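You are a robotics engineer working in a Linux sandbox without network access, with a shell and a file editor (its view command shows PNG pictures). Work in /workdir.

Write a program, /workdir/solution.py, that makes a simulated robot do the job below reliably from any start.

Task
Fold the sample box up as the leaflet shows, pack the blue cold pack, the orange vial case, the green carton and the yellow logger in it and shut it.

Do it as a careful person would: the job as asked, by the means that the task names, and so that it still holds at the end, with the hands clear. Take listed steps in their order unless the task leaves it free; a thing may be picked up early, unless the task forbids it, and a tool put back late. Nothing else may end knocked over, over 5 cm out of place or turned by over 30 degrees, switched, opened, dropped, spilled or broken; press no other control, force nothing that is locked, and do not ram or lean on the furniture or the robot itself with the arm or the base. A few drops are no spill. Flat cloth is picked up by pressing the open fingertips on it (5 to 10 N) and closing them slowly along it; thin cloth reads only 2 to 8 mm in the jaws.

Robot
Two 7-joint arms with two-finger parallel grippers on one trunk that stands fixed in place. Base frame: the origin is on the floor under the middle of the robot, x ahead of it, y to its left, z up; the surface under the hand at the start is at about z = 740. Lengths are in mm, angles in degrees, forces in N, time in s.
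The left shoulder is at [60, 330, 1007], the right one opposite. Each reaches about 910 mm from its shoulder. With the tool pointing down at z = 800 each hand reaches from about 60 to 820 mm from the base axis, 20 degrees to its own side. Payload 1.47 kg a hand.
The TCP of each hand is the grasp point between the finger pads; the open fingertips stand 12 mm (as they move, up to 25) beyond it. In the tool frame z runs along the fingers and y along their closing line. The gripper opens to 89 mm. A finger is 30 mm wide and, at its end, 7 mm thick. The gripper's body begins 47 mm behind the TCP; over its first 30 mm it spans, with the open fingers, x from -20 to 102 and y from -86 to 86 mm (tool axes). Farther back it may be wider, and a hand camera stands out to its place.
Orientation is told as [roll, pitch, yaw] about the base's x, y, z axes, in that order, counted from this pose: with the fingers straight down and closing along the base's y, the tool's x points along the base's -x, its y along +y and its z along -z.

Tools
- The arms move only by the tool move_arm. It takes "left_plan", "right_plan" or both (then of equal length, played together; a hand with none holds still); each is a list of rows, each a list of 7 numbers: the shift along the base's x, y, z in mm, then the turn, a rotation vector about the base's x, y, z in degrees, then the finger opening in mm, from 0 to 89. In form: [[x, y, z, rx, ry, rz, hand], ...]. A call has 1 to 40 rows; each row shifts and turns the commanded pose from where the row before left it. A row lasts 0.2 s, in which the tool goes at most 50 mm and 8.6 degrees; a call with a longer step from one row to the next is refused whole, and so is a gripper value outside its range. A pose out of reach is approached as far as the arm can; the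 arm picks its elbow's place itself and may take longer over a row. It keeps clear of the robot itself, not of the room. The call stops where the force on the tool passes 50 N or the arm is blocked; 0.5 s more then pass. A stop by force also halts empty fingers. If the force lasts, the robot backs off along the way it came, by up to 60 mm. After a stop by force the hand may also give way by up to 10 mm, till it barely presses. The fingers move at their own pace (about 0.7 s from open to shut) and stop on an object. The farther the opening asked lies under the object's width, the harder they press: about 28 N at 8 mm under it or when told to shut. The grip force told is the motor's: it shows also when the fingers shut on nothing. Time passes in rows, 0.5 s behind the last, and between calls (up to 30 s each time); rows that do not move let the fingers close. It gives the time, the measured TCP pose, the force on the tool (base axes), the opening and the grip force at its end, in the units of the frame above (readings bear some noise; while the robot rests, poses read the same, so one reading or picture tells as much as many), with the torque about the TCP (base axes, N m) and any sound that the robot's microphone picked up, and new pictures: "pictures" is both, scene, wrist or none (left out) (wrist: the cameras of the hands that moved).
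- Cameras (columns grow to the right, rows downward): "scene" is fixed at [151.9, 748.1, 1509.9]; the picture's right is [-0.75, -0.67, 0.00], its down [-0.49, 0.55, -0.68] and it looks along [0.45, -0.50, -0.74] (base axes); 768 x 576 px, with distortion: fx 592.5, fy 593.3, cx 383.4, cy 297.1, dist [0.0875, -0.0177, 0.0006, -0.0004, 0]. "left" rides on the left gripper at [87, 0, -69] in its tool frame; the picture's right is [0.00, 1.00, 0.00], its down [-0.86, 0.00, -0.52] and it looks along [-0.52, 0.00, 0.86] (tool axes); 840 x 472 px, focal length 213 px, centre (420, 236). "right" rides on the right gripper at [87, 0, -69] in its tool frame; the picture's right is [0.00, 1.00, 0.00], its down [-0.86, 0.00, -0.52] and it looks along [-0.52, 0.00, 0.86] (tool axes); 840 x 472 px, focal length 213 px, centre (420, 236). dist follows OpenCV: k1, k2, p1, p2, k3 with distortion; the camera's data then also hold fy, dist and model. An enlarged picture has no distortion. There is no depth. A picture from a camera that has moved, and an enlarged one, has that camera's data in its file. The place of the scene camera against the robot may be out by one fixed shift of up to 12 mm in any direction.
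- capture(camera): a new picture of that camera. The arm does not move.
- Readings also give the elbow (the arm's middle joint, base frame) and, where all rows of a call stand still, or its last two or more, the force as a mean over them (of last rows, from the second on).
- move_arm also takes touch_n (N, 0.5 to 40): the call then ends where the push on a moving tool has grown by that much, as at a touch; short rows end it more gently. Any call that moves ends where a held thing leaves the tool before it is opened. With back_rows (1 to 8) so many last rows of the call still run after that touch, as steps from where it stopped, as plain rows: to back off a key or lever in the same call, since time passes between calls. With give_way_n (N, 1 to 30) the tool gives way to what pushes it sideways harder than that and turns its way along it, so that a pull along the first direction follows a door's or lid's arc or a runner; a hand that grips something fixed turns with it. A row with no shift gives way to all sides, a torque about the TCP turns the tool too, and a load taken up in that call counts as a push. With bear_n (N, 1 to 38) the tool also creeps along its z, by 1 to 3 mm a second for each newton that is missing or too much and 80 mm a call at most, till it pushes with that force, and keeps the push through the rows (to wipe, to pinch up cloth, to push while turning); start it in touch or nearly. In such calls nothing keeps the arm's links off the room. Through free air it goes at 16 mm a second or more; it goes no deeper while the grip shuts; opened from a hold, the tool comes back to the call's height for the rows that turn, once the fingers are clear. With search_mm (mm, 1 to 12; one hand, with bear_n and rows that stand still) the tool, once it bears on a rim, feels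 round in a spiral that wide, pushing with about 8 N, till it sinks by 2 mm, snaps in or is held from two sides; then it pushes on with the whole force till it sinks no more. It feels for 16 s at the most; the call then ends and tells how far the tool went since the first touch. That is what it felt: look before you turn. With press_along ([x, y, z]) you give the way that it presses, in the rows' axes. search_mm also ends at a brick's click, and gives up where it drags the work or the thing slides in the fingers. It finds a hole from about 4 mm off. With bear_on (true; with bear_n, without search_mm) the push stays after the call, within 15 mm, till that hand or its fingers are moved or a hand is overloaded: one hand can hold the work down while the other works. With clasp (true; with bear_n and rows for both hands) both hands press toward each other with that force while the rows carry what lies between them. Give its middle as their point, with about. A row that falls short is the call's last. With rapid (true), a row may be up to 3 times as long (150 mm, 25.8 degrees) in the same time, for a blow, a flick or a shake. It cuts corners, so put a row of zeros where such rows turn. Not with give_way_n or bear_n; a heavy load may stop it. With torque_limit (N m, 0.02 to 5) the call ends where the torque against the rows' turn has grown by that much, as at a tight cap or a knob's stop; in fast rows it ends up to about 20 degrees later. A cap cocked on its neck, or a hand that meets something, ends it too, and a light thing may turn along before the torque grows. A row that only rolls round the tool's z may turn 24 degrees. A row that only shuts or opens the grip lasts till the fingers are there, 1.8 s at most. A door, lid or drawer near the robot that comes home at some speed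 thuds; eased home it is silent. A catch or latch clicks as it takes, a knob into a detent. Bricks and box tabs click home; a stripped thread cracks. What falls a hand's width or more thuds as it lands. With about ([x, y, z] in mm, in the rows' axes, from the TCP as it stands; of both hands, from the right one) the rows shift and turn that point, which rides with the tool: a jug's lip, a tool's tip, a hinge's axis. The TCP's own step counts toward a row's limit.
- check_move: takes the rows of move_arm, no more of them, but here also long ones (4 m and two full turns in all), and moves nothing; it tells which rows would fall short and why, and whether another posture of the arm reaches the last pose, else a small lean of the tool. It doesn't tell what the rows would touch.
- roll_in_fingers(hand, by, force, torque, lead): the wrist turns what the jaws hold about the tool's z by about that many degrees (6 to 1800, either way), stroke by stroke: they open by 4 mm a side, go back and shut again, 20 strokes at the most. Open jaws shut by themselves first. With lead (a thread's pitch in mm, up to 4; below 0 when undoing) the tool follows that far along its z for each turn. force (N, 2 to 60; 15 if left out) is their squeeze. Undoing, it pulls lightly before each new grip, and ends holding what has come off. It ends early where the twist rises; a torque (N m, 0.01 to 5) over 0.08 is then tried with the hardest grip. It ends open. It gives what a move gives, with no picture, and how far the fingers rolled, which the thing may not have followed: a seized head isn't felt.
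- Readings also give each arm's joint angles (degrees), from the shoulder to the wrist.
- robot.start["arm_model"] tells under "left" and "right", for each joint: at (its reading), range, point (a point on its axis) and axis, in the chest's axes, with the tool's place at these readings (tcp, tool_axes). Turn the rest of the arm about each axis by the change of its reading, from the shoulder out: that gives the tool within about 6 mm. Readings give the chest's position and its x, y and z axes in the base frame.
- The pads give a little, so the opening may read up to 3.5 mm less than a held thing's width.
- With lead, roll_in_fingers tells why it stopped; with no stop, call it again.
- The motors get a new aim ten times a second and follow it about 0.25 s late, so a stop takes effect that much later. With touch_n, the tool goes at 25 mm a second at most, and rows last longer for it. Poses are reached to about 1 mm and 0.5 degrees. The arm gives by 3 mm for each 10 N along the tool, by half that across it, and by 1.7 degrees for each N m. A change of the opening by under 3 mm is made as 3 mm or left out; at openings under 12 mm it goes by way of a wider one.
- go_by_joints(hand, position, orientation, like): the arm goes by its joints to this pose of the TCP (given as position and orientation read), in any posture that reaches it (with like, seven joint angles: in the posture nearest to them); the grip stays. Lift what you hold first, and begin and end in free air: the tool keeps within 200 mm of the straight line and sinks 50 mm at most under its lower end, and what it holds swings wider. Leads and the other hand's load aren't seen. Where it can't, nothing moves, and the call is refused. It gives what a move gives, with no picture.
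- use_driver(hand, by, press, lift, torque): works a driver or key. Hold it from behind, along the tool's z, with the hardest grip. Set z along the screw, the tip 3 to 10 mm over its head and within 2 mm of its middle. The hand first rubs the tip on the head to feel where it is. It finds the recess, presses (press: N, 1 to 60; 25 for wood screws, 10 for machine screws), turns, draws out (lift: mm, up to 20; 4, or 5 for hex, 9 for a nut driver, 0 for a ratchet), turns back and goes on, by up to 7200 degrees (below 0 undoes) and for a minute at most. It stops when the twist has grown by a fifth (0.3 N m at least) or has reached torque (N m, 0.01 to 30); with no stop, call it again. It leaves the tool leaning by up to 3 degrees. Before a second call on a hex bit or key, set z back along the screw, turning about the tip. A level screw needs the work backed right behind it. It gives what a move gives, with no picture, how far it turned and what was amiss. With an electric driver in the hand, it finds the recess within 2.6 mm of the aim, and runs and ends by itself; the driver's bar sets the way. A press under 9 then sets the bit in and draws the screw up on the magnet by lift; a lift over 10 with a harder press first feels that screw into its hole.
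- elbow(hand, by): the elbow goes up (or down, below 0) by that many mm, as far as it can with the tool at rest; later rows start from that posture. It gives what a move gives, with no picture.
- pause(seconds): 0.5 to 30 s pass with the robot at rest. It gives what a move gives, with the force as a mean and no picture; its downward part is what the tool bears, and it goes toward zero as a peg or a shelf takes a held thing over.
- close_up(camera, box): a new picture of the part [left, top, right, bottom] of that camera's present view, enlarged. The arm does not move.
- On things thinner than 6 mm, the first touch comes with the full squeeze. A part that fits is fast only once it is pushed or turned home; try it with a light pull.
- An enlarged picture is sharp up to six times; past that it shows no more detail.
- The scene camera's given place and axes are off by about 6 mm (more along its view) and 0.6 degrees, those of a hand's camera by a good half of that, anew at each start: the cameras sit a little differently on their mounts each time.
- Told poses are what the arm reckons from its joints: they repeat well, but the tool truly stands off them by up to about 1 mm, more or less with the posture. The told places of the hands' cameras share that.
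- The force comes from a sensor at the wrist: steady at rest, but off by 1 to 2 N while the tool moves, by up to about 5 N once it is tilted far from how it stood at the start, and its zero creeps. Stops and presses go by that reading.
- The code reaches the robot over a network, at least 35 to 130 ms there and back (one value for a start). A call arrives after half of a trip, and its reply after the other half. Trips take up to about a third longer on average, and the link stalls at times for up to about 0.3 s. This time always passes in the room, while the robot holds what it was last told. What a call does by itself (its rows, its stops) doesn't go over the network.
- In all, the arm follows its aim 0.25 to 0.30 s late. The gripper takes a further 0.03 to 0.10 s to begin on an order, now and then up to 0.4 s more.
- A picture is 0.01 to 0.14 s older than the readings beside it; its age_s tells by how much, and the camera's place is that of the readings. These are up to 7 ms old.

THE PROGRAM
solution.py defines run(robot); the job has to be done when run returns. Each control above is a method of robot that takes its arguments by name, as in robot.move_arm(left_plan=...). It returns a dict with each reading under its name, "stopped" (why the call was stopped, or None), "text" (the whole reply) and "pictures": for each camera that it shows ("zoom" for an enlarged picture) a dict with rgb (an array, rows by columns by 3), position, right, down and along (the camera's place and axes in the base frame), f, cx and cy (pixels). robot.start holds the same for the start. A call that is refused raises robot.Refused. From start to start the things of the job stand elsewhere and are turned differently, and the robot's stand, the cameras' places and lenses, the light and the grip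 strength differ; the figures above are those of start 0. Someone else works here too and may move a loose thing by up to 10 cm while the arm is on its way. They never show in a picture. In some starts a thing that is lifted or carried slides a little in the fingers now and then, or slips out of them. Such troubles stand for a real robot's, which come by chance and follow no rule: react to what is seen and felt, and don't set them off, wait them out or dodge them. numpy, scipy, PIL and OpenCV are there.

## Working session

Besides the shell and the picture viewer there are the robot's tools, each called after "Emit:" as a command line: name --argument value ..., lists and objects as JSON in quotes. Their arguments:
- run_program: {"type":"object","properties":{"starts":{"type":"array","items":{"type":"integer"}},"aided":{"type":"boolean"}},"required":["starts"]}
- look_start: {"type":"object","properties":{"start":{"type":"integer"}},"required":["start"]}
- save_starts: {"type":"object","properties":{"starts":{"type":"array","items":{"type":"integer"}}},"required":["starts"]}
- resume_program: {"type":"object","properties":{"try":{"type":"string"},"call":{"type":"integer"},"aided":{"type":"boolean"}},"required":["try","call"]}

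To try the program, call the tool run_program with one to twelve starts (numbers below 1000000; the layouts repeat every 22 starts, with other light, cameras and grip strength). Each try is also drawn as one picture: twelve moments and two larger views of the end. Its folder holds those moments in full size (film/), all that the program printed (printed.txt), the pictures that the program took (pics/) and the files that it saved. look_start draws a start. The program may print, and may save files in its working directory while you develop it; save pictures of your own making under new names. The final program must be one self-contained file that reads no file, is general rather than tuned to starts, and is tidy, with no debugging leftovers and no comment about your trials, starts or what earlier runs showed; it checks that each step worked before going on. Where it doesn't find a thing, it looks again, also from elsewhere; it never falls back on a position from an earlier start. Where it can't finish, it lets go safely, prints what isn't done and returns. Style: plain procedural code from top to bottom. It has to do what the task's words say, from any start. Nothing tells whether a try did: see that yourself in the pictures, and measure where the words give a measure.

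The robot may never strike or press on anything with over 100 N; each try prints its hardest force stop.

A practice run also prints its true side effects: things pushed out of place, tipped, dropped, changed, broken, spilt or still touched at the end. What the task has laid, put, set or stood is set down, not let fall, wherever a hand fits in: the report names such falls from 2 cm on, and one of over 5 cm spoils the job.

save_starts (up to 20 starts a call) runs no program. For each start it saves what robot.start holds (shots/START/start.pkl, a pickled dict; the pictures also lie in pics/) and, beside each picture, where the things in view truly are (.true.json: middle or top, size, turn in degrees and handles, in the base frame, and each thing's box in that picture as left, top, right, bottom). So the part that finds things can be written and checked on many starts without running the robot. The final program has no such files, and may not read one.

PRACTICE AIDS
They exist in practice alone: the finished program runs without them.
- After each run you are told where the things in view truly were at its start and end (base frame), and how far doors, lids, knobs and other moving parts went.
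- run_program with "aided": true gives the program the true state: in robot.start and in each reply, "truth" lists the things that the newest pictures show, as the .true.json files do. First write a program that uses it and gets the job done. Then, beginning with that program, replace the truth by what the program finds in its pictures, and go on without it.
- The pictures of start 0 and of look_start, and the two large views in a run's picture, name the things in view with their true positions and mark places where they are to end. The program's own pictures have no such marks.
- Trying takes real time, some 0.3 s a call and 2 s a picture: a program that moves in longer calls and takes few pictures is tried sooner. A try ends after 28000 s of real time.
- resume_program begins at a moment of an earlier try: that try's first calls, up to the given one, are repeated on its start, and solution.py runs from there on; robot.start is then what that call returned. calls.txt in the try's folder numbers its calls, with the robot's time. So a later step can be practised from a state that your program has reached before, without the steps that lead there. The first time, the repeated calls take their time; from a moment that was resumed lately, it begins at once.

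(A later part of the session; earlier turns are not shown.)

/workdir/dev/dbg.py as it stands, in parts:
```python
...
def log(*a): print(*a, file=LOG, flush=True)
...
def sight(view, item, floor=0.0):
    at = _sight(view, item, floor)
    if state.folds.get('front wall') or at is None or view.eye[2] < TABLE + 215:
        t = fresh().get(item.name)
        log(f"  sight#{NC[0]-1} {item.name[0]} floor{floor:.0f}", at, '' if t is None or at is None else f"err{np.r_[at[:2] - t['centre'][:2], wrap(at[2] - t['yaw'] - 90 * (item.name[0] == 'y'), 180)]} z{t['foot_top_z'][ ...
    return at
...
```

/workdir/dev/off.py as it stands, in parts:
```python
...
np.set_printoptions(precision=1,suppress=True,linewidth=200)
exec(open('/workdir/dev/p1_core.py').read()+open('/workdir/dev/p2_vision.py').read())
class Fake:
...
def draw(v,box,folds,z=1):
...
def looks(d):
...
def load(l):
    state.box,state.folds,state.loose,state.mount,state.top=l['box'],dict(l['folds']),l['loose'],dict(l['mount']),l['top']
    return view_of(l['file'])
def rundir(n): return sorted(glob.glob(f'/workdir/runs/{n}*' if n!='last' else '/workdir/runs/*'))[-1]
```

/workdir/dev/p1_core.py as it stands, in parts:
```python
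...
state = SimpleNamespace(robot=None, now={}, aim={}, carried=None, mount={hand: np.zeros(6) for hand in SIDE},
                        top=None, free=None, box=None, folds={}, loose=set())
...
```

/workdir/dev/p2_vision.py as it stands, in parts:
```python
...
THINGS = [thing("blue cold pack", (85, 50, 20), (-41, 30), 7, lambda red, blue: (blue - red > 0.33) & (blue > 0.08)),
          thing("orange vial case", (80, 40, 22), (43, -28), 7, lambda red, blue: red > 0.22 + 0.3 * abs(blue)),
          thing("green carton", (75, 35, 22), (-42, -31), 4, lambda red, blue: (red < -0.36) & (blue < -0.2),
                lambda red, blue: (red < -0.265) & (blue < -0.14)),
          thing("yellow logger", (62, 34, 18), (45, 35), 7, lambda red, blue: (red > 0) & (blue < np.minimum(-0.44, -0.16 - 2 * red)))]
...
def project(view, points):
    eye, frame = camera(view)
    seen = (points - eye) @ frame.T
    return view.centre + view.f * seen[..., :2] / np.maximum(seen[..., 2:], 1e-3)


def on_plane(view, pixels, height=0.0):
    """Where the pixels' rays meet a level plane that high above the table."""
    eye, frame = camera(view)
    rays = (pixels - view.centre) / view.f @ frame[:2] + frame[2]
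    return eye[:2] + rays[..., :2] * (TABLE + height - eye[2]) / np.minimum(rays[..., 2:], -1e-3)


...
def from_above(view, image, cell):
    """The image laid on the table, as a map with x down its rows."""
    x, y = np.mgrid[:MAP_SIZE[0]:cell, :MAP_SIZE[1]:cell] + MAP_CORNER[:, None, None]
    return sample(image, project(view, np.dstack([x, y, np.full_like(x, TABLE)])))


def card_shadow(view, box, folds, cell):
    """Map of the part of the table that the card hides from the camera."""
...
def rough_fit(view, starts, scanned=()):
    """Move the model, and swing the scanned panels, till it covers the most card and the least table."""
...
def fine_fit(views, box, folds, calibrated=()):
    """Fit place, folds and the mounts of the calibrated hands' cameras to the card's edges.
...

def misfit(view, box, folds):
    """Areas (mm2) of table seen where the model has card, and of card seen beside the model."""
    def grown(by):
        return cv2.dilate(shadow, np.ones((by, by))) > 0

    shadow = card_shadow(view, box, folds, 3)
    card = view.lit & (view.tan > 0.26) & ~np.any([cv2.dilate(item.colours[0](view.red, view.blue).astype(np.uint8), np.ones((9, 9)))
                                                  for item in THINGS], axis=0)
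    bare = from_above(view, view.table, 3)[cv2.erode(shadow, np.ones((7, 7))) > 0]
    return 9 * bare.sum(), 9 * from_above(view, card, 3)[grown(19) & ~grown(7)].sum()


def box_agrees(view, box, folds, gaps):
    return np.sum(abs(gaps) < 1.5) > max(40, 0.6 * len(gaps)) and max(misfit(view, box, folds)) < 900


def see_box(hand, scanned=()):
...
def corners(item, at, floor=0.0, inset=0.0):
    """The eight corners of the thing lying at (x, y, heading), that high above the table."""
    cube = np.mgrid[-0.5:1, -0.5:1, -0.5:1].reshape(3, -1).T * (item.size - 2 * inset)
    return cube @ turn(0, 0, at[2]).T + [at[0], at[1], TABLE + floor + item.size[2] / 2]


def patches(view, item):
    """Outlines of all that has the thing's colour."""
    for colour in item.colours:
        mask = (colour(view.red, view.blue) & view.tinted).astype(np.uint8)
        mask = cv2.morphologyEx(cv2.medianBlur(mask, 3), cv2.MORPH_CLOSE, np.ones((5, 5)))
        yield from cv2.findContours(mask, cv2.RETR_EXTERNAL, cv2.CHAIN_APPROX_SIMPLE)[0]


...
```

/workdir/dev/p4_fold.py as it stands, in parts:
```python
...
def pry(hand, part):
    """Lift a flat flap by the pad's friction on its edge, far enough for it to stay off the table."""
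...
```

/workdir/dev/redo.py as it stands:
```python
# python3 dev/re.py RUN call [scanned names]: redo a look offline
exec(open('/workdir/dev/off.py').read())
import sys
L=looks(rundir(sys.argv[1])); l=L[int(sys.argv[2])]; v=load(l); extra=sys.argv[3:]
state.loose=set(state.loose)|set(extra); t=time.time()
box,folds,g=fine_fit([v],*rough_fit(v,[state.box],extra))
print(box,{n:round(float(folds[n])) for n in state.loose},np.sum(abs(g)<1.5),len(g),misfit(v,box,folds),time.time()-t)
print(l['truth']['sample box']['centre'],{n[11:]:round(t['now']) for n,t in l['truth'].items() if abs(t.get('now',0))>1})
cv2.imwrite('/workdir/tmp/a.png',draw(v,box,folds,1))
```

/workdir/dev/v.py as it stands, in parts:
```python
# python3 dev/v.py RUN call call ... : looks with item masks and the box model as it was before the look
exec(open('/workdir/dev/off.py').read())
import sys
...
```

View /workdir/tmp/b.png

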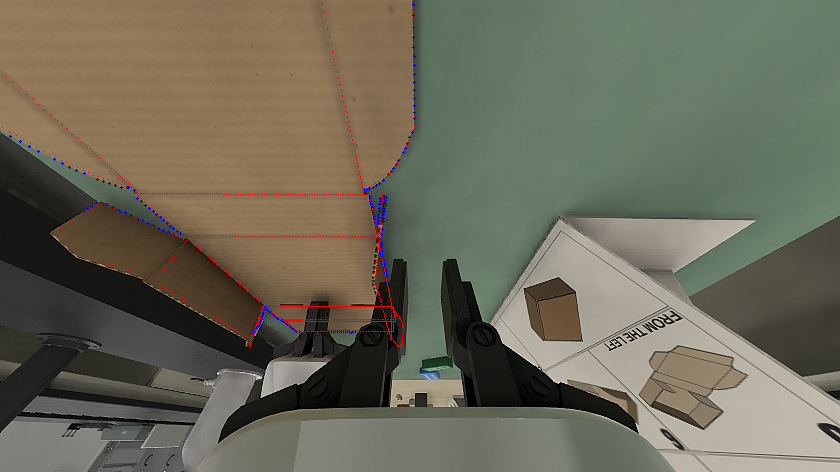

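View /workdir/tmp/a.png

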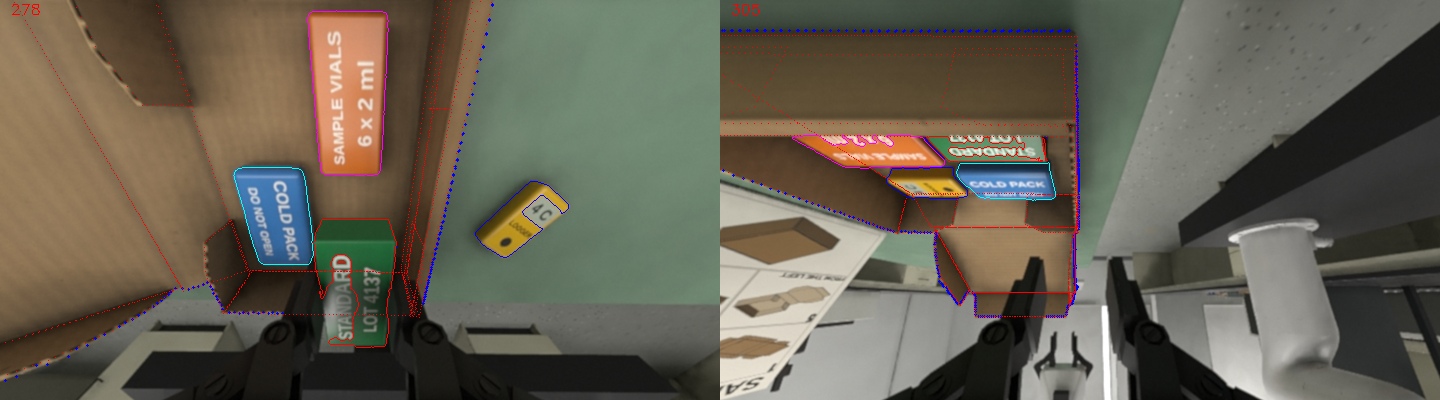

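```bash
cd /workdir && awk '/== 7/,/== 8/' runs/052_start1/log.txt | cut -c1-120 | sed -e 's/ b32 f90.*//' | grep -v "look#"; awk '/== 1/,/== 2/' runs/052_start17/log.txt runs/052_start9/log.txt | cut -c1-130 | grep -v holder
```

```text
#222 t499 == 7 raise the back wall (57s) box[521.7 106.4   0.6] 
  sight#224 b floor0 [ 661.  -183.2  108.1] err[ 1.  -1.2  0.1] z0 tilt0
#227 t509 take blue cold pack r tip[ 136.  -291.1    4.3] F[0.5 0.1 2. ] g50
  sight#230 b floor72 None 
#234 t521 set_down blue cold pack r tip[-41.4  29.4  88.9] F[ 0.3 -0.9 -0.5] g57
  sight#236 o floor0 [ 543.1 -132.6  -20.5] err[ 1.1 -0.6  0.5] z0 tilt0
  sight#242 o floor0 [617.5 -80.7 -23.5] err[ 1.5 -0.7  0.5] z0 tilt0
  sight#244 o floor0 [616.6 -81.1 156.7] err[ 0.6 -1.1  0.7] z0 tilt0
#247 t539 take orange vial case r tip[  89.8 -187.9    4.5] F[-0.  -0.9 -0.1] g40
    STOP 248 stopped in row 6 (right hand): the held thing left the tool; the commanded pose is now the measured one
  sight#251 o floor0 [619.5 -74.2 150.7] err[ 1.5 -1.2  0.7] z0 tilt0
  sight#253 o floor0 [619.5 -74.4 149.8] err[ 1.5 -1.4 -0.2] z0 tilt0
#256 t555 take orange vial case r tip[  91.9 -182.5    4.6] F[ 0.1 -0.6 -0.1] g40
  sight#259 o floor72 [570.   79.6   0.1] err[ 2.  -0.4 -0.9] z70 tilt1
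#263 t566 set_down orange vial case r tip[ 41.4 -28.1  86.5] F[ 0.3 -0.8 -0.6] g47
  sight#265 g floor0 [ 480.3 -243.    98.8] err[ 0.3  1.  -0.2] z0 tilt0
#268 t575 take green carton r tip[ -45.5 -348.3    4.2] F[ 0.3 -0.7  0.1] g35
  sight#271 g floor72 [480.5  72.7   3.8] err[ 3.5 -1.3  2.8] z71 tilt0
#275 t586 set_down green carton r tip[-43.5 -29.6  87.3] F[ 0.2 -0.5  0.2] g42
  sight#277 y floor0 [ 551.2 -244.3   77.1] err[1.2 0.7 0.1] z0 tilt0
#280 t595 take yellow logger r tip[  25.3 -350.6    4.5] F[ 0.4 -0.7  0.1] g34
    STOP 281 stopped in row 12 (right hand): the held thing left the tool; the commanded pose is now the measured one
  sight#284 y floor0 [557.8 -60.5  38.6] err[ 0.8 -1.5  0.6] z0 tilt0
  sight#286 y floor0 [558.9 -59.5  38.8] err[ 1.9 -0.5  0.8] z0 tilt0
#289 t609 take yellow logger r tip[  36.  -166.2    3.5] F[ 0.4 -0.6  0. ] g34
  sight#292 y floor72 None 
#296 t619 set_down yellow logger r tip[44.6 34.8 86.8] F[ 0.4 -0.6  0.3] g41
#296 t619 == 8 pack the things (114s) box[521.  107.1   0.6] 
#36 t78 == 1 make room (28s) box[561.8 330.2   0.4]  
  look#38 r ok n286/290 a[7 2] err[ 0.1  0.2 -0. ] 
#41 t88 hold  r tip[  0.2 -49.5   8.6] F[-2.   1.1 20.4] g0 
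  look#43 l ok n240/254 a[0 0] err[-0.6 -0.  -0.1] 
    pry0 NS #46 out51.9 z0.2 push7.9 up-6.2 ['-0']
    pry0 NS #47 out50.5 z0.1 push11.6 up-6.7 ['-0']
    pry0 NS #48 out49.4 z0.4 push12.4 up-7.0 ['-0']
    pry0 NS #49 out49.2 z0.4 push13.3 up-7.4 ['-0']
    pry0 NS #50 out28.6 z32.0 push0.0 up0.2 ['5']
  look#53 l ok n223/248 a[0 0] err[-1.   0.7 -0.1] 
    pry1 NS #56 out51.1 z0.2 push6.6 up-4.1 ['5']
    pry1 NS #57 out50.8 z0.2 push14.2 up-7.8 ['5']
    pry1 NS #58 out36.1 z31.5 push10.9 up-4.2 ['42']
#59 t118 pry NS l tip[-121.8   21.1   34.8] F[0.1 0.1 0.3] g89 NS17
#61 t123 push_up NS l tip[-87.6  20.3  40.8] F[-4.2 -0.3  1.7] g30 NS86
  look#68 l ok n233/245 a[0 0] err[-0.7  0.5 -0.1] NS52/50
#68 t134 == 2 bring the box within reach (66s) box[548.3 233.5   0.6]  NS50
#26 t58 == 1 make room (12s) box[533.4 197.3   3.2]  
  look#28 r ok n279/283 a[12  3] err[0.6 0.4 0.3] 
#31 t70 hold  r tip[  0.4 -49.2   8.4] F[-7.9 -4.4 27.9] g0 
  look#33 l ok n237/253 a[0 0] err[-0.7  1.2 -0. ] 
    pry0 NS #36 out60.4 z-0.7 push23.5 up-10.3 ['0']
    pry0 NS #37 out33.2 z31.7 push-4.1 up2.0 ['0']
  look#40 l ok n237/252 a[0 0] err[-0.5  1.1 -0. ] 
    pry1 NS #43 out51.4 z0.7 push7.1 up-6.7 ['-0']
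    pry1 NS #44 out49.2 z0.7 push11.9 up-9.0 ['-0']
    pry1 NS #45 out48.3 z0.6 push12.3 up-9.2 ['-0']
    pry1 NS #46 out47.3 z0.7 push14.1 up-10.5 ['-0']
    pry1 NS #47 out34.6 z30.0 push10.7 up-2.7 ['33']
#48 t100 pry NS l tip[-124.6   20.7   34. ] F[ 0.5  0.1 -0.2] g89 NS12
#50 t105 push_up NS l tip[-88.1  19.6  40.4] F[-4.5 -0.2  2.2] g30 NS85
  look#57 l ok n233/245 a[0 0] err[ 0.3  1.  -0. ] NS49/50
#57 t116 == 2 bring the box within reach (66s) box[544.3 237.    0.7]  NS50
```

```bash
cd /workdir && for s in 1 5 7 9 11 17; do echo -n "$s: "; grep -E "pry[0-9]" runs/052_start$s/log.txt | python3 -c "
import sys,re
rows=[re.match(r'\s*pry(\d) (\w+)\s+#(\d+) out(\S+) z(\S+) push(\S+) up(\S+) (.*)',l).groups() for l in sys.stdin]
for a,b in zip(rows,rows[1:]):
    if float(b[4])>15: print(f'{b[1]}{b[0]}:{a[5]}>{b[5]}',end='  ')
print()"; done
```

```text
1: NS0:13.4>11.8  FS0:12.8>8.2  f0:13.1>-0.1  f1:13.2>5.4  NW0:13.3>12.8  FW0:12.8>8.5  flap0:13.4>11.8  
5: NS0:13.7>12.5  FS0:13.1>8.5  f0:12.8>0.2  f1:14.1>4.8  NW0:13.3>12.6  FW0:12.6>8.3  flap0:13.8>13.3  
7: FS0:13.2>12.3  NS0:12.7>11.1  f0:13.3>0.1  f1:13.2>2.8  NW0:12.7>12.0  FW0:12.7>9.1  flap0:14.0>13.1  
9: NS0:23.5>-4.1  NS1:14.1>10.7  FS0:12.7>8.3  f0:12.5>-0.3  f1:13.4>5.2  NW0:13.3>12.2  FW0:12.9>8.2  flap0:12.7>11.7  
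11: NS0:13.6>11.8  FS0:13.8>7.2  f0:13.2>0.2  f1:13.4>5.3  
17: NS0:13.3>0.0  NS1:14.2>10.9  FS0:12.5>7.7  f0:13.0>0.5  f1:14.1>0.0  f2:15.9>4.6  NW0:14.3>12.7  FW0:12.7>8.2  flap0:14.1>12.5  
```

```bash
cd /workdir && for s in 1 7 17; do grep -E "pry[0-9] f |pry f |push_up f " runs/052_start$s/log.txt | cut -c1-150 | sed -e 's/N[bf]E[0-9]* //g' -e 's/F[bf]E[0-9]* //g'; done
```

```text
    pry0 f #100 out109.8 z1.1 push5.8 up-2.5 ['0']
    pry0 f #101 out109.1 z1.1 push11.6 up-3.6 ['-0']
    pry0 f #102 out108.8 z1.2 push11.9 up-3.8 ['-0']
    pry0 f #103 out108.4 z1.2 push13.1 up-3.7 ['-0']
    pry0 f #104 out69.5 z74.4 push-0.1 up-0.1 ['0']
    pry1 f #110 out109.7 z1.2 push7.5 up-5.6 ['0']
    pry1 f #111 out109.5 z1.2 push11.6 up-5.7 ['0']
    pry1 f #112 out109.1 z0.9 push13.2 up-6.6 ['0']
    pry1 f #113 out74.7 z73.6 push5.4 up-2.5 ['27']
#114 t262 pry f r tip[  -0.1 -143.3   74.9] F[ 0.3 -0.3 -0.5] g89 f6 NS90 FS86  top6
#116 t268 push_up f r tip[ -0.3 -65.4  99.5] F[ 0.1 -1.8  0.6] g30 f82 inner7 NS90 FS86  top15
    pry0 f #104 out110.6 z0.3 push6.9 up-4.3 ['-0']
    pry0 f #105 out109.6 z0.3 push13.3 up-6.3 ['-0']
    pry0 f #106 out73.1 z72.3 push0.1 up0.2 ['4']
    pry1 f #112 out108.7 z0.3 push4.2 up-2.8 ['4']
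    pry1 f #113 out108.1 z0.2 push13.2 up-4.7 ['3']
    pry1 f #114 out72.4 z73.1 push2.8 up-0.5 ['36']
#115 t261 pry f r tip[   0.4 -142.7   75.6] F[ 0.  -0.1 -0.1] g89 f12 NS89 FS87  top3
#117 t267 push_up f r tip[ -0.3 -64.4  99.5] F[ 0.7 -1.8  0. ] g30 f84 inner6 NS89 FS87  top10
    pry0 f #132 out110.4 z0.4 push6.9 up-2.9 ['0']
    pry0 f #133 out110.2 z0.4 push11.5 up-4.1 ['-0']
    pry0 f #134 out109.9 z0.3 push13.0 up-4.4 ['-0']
    pry0 f #135 out71.7 z72.0 push0.5 up1.4 ['0']
    pry1 f #141 out111.1 z0.5 push7.4 up-4.4 ['0']
    pry1 f #142 out110.4 z0.5 push12.5 up-6.2 ['0']
    pry1 f #143 out110.2 z0.5 push12.9 up-4.9 ['0']
    pry1 f #144 out109.9 z0.3 push14.1 up-5.5 ['0']
    pry1 f #145 out71.1 z72.3 push0.0 up-0.3 ['0']
    pry2 f #151 out110.2 z0.3 push6.8 up-2.5 ['0']
    pry2 f #152 out110.2 z0.3 push12.4 up-3.6 ['0']
    pry2 f #153 out109.7 z0.3 push13.5 up-4.1 ['-0']
    pry2 f #154 out109.3 z0.3 push15.9 up-5.1 ['-0']
    pry2 f #155 out73.3 z74.4 push4.6 up-2.1 ['28']
#156 t323 pry f r tip[   0.3 -142.2   75.4] F[ 0.4  0.4 -0.1] g89 f7 NS90 FS86  top6
#158 t329 push_up f r tip[ -0.6 -65.   99.8] F[ 0.1 -1.1  0.1] g30 f82 inner6 NS90 FS86  top14
```

```bash
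cd /workdir && python3 - <<'EOF'
exec(open('/workdir/dev/off.py').read())
out=[]
for run,c,i in (('052_start9',255,0),('052_start9',267,1),('052_start9',299,3),('052_start1',259,1)):
    L=looks(rundir(run)); v=load(L[c]); im=cv2.imread(v.file); it=THINGS[i]
    t=L[c]['truth'].get(it.name); print(t and (t['centre'],t['yaw'],t['foot_top_z'],t['tilt']))
    for o in patches(v,it): cv2.drawContours(im,[o],-1,(0,0,255),1)
    if t:
        P=project(v,corners(it,[*t['centre'][:2],t['yaw']-90*(i==3)],t['foot_top_z'][0]-740))
        for p in P: cv2.circle(im,tuple(p.round().astype(int).tolist()),2,(255,0,255),-1)
    out.append(cv2.resize(im[170:410,300:540],None,fx=1.45,fy=1.45))
cv2.imwrite('tmp/a.png',np.hstack(out))
EOF
```

```text
([480.0, 135.0, 822.0], -180.0, [811.0, 832.0], 0)
([568.0, 80.0, 823.0], 0.0, [812.0, 834.0], 0)
([564.0, 142.0, 821.0], -90.0, [811.0, 830.0], 0)Traceback (most recent call last):
  File "<stdin>", line 4, in <module>
KeyError: 259
```

View /workdir/tmp/a.png

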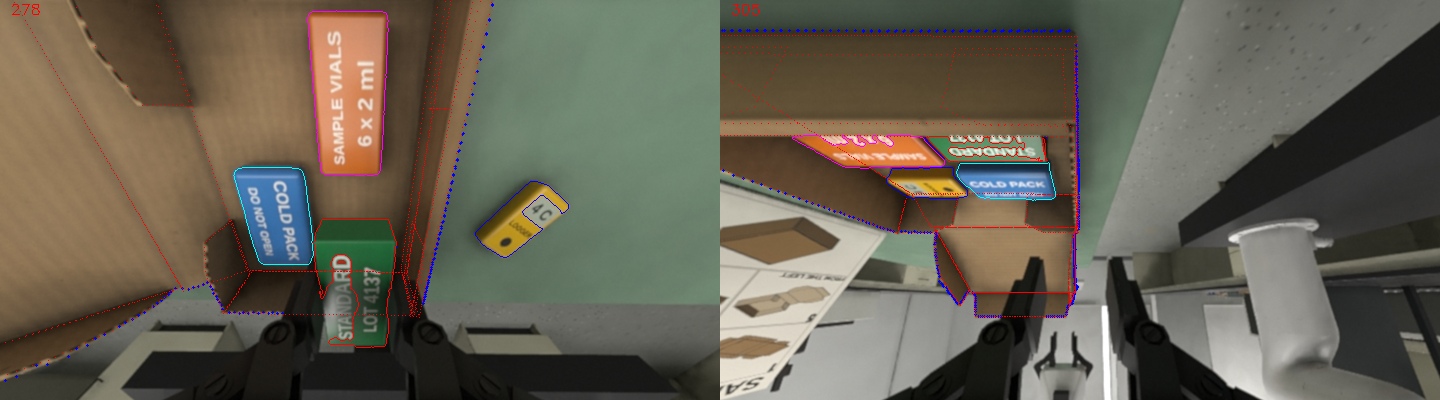

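```bash
cd /workdir && python3 - <<'EOF'
exec(open('/workdir/dev/off.py').read())
out=[]
for run,c,i in (('052_start9',255,0),('052_start9',267,1),('052_start9',299,3),('052_start7',230,0)):
    L=looks(rundir(run)); v=load(L[c]); im=cv2.imread(v.file); it=THINGS[i]
    t=L[c]['truth'].get(it.name)
    for o in patches(v,it): cv2.drawContours(im,[o],-1,(0,0,255),1)
    if t:
        P=project(v,corners(it,[*t['centre'][:2],t['yaw']-90*(i==3)],t['foot_top_z'][0]-740))
        for p in P: cv2.circle(im,tuple(p.round().astype(int).tolist()),2,(255,0,255),-1)
    out.append(cv2.resize(im[170:410,300:540],None,fx=1.45,fy=1.45))
cv2.imwrite('tmp/a.png',np.hstack(out))
EOF
```

```text
(no output)
```

View /workdir/tmp/a.png

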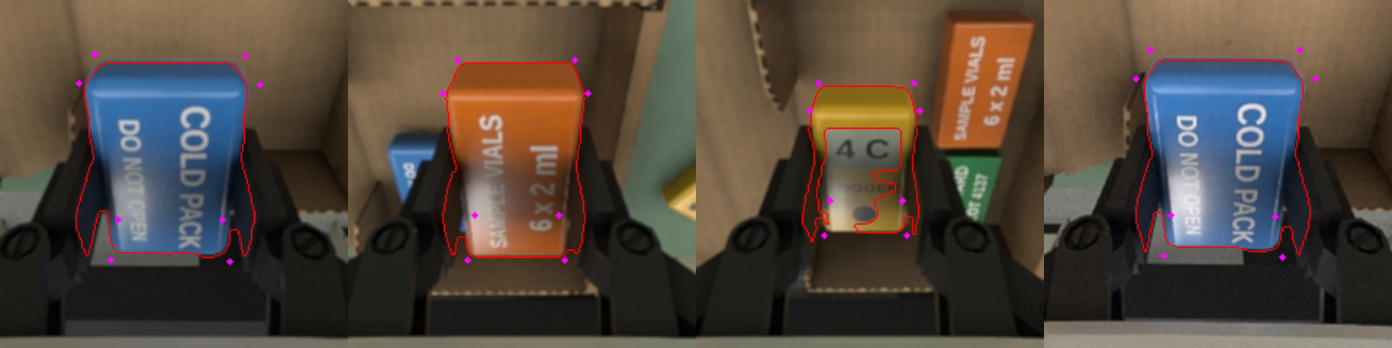

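```bash
cd /workdir && python3 - <<'EOF'
p='dev/p2_vision.py'; s=open(p).read()
a=s.index('def misfit'); b=s.index('def box_agrees')
s=s[:a]+'''def misfit(view, box, folds):
    """Areas (mm2) of table seen where the model has card, and of card seen to reach out beyond the model."""
    def grown(mask, by):
        return cv2.dilate(mask.astype(np.uint8), np.ones((by, by))) > 0

    shadow = card_shadow(view, box, folds, 3) > 0
    things = np.any([colour(view.red, view.blue) for item in THINGS for colour in item.colours], axis=0)
    elsewhere = ~grown(cv2.medianBlur(things.astype(np.uint8), 5), 19)
    bare = from_above(view, view.table & elsewhere, 3)[~grown(~shadow, 7)]
    card = from_above(view, view.lit & (view.tan > 0.26) & elsewhere, 3) > 0.5
    pieces = cv2.connectedComponents(card.astype(np.uint8))[1]
    card &= np.isin(pieces, pieces[shadow])
    return 9 * bare.sum(), 9 * card[grown(shadow, 19) & ~grown(shadow, 7)].sum()


'''+s[b:]
open(p,'w').write(s)
EOF
cat > dev/chk.py <<'EOF'
# python3 dev/chk.py RUN: redo all box looks offline, print the worst misfits
exec(open('/workdir/dev/off.py').read())
import sys
for d in sorted(glob.glob(f'/workdir/runs/{sys.argv[1]}*')):
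    L=looks(d); calls={int(x) for x in re.findall(r'look#(\d+)',open(d+'/log.txt').read())}; out=[]
    for c,l in L.items():
        if c not in calls or l['box'] is None: continue
        v=load(l); box,folds,g=fine_fit([v],*rough_fit(v,[state.box],sorted(state.loose) if '-s' in sys.argv else ()))
        m=misfit(v,box,folds)
        if max(m)>400: out.append(f"{c}:{m[0]:.0f}/{m[1]:.0f}")
    print(d[-10:],len(calls),' '.join(out))
EOF
time python3 dev/chk.py 052
```

```text
052_start1 32 
52_start11 18 78:1217/837 95:0/936 148:5/2043 150:158/1665 152:976/1071
52_start17 35 97:0/891
052_start5 32 61:412/0
052_start7 32 71:0/1287
052_start9 34 69:622/0 309:435/0
real	0m28.096s
user	0m27.725s
sys	0m0.697s
```

```bash
cd /workdir && python3 - <<'EOF'
exec(open('/workdir/dev/off.py').read())
out=[]
for run,c in (('052_start7',71),('052_start11',78)):
    L=looks(rundir(run)); v=load(L[c]); box,folds,g=fine_fit([v],*rough_fit(v,[state.box]))
    im=draw(v,box,folds); sh=card_shadow(v,box,folds,3)>0
    card=from_above(v,v.lit&(v.tan>0.26),3)>0.5
    m=np.zeros((*sh.shape,3),np.uint8); m[sh,2]=200; m[card,1]=200; m[from_above(v,v.table,3)>.5,0]=200
    m=cv2.resize(m[60:260,200:460],None,fx=2,fy=2,interpolation=cv2.INTER_NEAREST)
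    out.append(np.hstack([im[:400],m]))
    print({n:round(float(f)) for n,f in folds.items() if f}, {n[11:]:round(t['now']) for n,t in L[c]['truth'].items() if abs(t.get('now',0))>1})
cv2.imwrite('tmp/a.png',np.vstack(out))
EOF
```

```text
{'near side': 99, 'near front ear': -32, 'near back ear': -28, 'far side': 85, 'far front ear': -13, 'far back ear': -11} {'right back ear': -13, 'left side': 92, 'right front ear': -13, 'right side': 87, 'left front ear': -32}
{'near side': 94, 'near back ear': 0} {'left side': 93, 'left front ear': -35, 'left back ear': -35}
```

View /workdir/tmp/a.png

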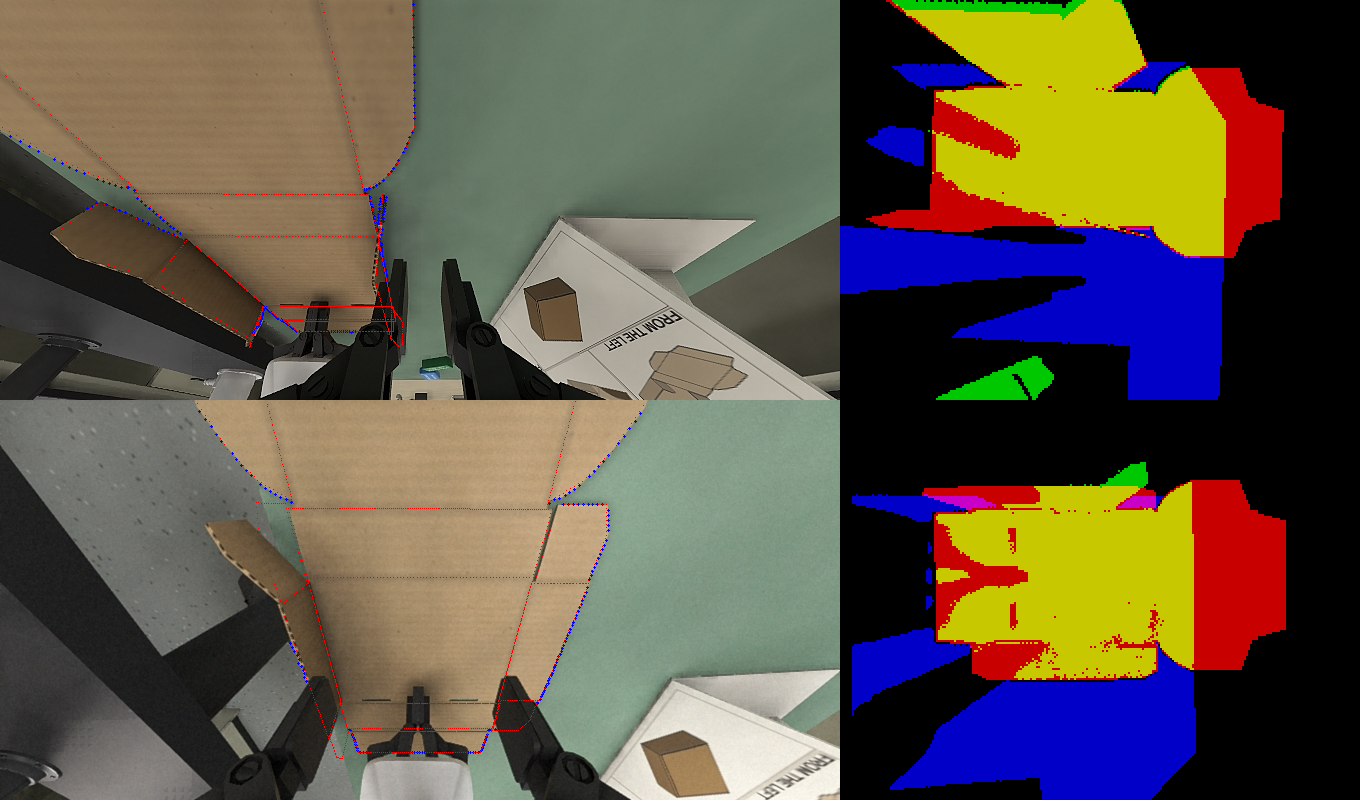

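```bash
cd /workdir && python3 - <<'EOF'
p='dev/p2_vision.py'; s=open(p).read()
s=s.replace('''    bare = from_above(view, view.table & elsewhere, 3)[~grown(~shadow, 7)]
    card = from_above(view, view.lit & (view.tan > 0.26) & elsewhere, 3) > 0.5
    pieces = cv2.connectedComponents(card.astype(np.uint8))[1]
    card &= np.isin(pieces, pieces[shadow])
    return 9 * bare.sum(), 9 * card[grown(shadow, 19) & ~grown(shadow, 7)].sum()
''','''    bare, card = (from_above(view, ~grown(~(mask & elsewhere), 5), 3) for mask in (view.table, view.lit & (view.tan > 0.26)))
    return 9 * bare[~grown(~shadow, 7)].sum(), 9 * card[grown(shadow, 19) & ~grown(shadow, 7)].sum()
''').replace("and of card seen to reach out beyond the model","and of card seen beside the model")
open(p,'w').write(s)
EOF
python3 dev/chk.py 052
```

```text
052_start1 32 
52_start11 18 78:630/678 148:0/1359 150:40/1198 152:309/662
52_start17 35 
052_start5 32 
052_start7 32 
052_start9 34 
```

```bash
cd /workdir && sed -i 's/max(m)>400/max(m)>120/' dev/chk.py && python3 dev/chk.py 052; python3 dev/chk.py 047
```

```text
052_start1 32 
52_start11 18 78:630/678 148:0/1359 150:40/1198 152:309/662
52_start17 35 80:166/0
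052_start5 32 61:208/0
052_start7 32 253:124/0
052_start9 34 69:373/0 309:209/0
047_start0 43 77:275/0 266:0/1151
047_start2 30 59:302/685
047_start9 27 59:464/0
```

```bash
cd /workdir && grep -E "look#2[5-9]" runs/047_start0/log.txt | cut -c1-130 | tail -12; python3 dev/redo.py 047_start0 266
```

```text
  look#256 l ok n207/251 a[8 0] err[ 0.5  2.6 -0.3] NW98/98
  look#266 l ok n171/178 a[0 0] err[1.9 2.5 0.2] FW26/20 NW98/98
  look#272 l ok n144/152 a[0 0] err[1.7 2.6 0.5] FW100/98 NW98/97
  look#275 l ok n196/223 a[0 0] err[0.4 2.4 0.2] FW177/98 NW99/97
  look#285 l ok n213/227 a[0 0] err[-1.  -0.1 -0.1] FW166/97 flap54/58 NW99/97
  look#291 l ok n215/223 a[0 0] err[-0.1 -0.4 -0.3] FW165/97 flap64/66 NW99/97
  look#295 r ok n343/388 a[  0 114] err[-0.1  2.1 -0.1] FW98/97 flap74/66 NW112/97
  look#299 l ok n373/432 a[0 8] err[ 0.5 -0.4  0.2] FW100/97 flap67/66 NW95
[539.4 156.6   3.6] {'near wing': 98, 'far wing': 94} 136 146 (np.float32(0.0), np.float32(1151.165)) 0.11584067344665527
[537.0, 154.0, 742.0] {'right lid wing': 20, 'right back ear': 91, 'left lid wing': 98, 'left back ear': 90, 'right side': 90, 'left side': 90, 'inner wall': 90}
```

View /workdir/tmp/a.png

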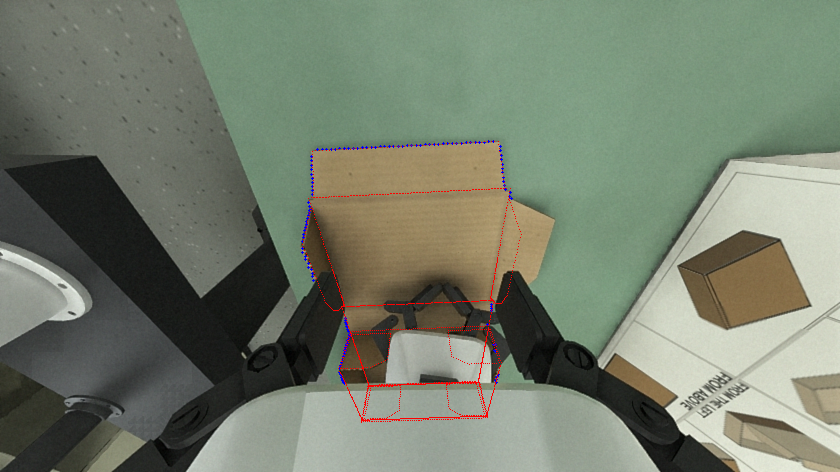

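```bash
cd /workdir && sed -i 's/max(misfit(view, box, folds)) < 900/max(misfit(view, box, folds)) < 500/' dev/p2_vision.py && python3 - <<'EOF'
exec(open('/workdir/dev/off.py').read())
for d in sorted(glob.glob('runs/052*')):
    L=looks(d); out=[]
    for c,n in re.findall(r'sight#(\d+) (\w) floor72',open(d+'/log.txt').read()):
        l=L[int(c)] if int(c) in L else None
        if not l: continue
        v=load(l); it=[t for t in THINGS if t.name[0]==n][0]; t=l['truth'][it.name]
        ends=[on_plane(v,o[:,0],72)[:,0].max() for o in patches(v,it) if cv2.contourArea(o)>2500]
        out.append(f"{n}{np.array(ends)-it.size[0]/2-t['centre'][0]} z{t['foot_top_z'][0]-740:.0f}")
    print(d[-8:],*out)
EOF
```

```text
2_start1 b[-1.] z70 o[1.3] z70 g[1.6 2.1] z71 y[-0.1] z72
_start11
_start17 b[-2.6] z71 o[-0.5] z70 g[-0.9 -0.3] z72 y[-1.] z71
2_start5 b[-3.7] z72 o[-2.3] z72 g[-1.7 -1.7] z71 y[-2.7] z72
2_start7 b[-3.2] z72 o[-1.3] z72 g[-1. -1.] z73 y[-1.6] z72
2_start9 b[-2.5] z71 o[-0.9] z72 g[-1.1 -1.1] z72 y[-0.7] z71
```

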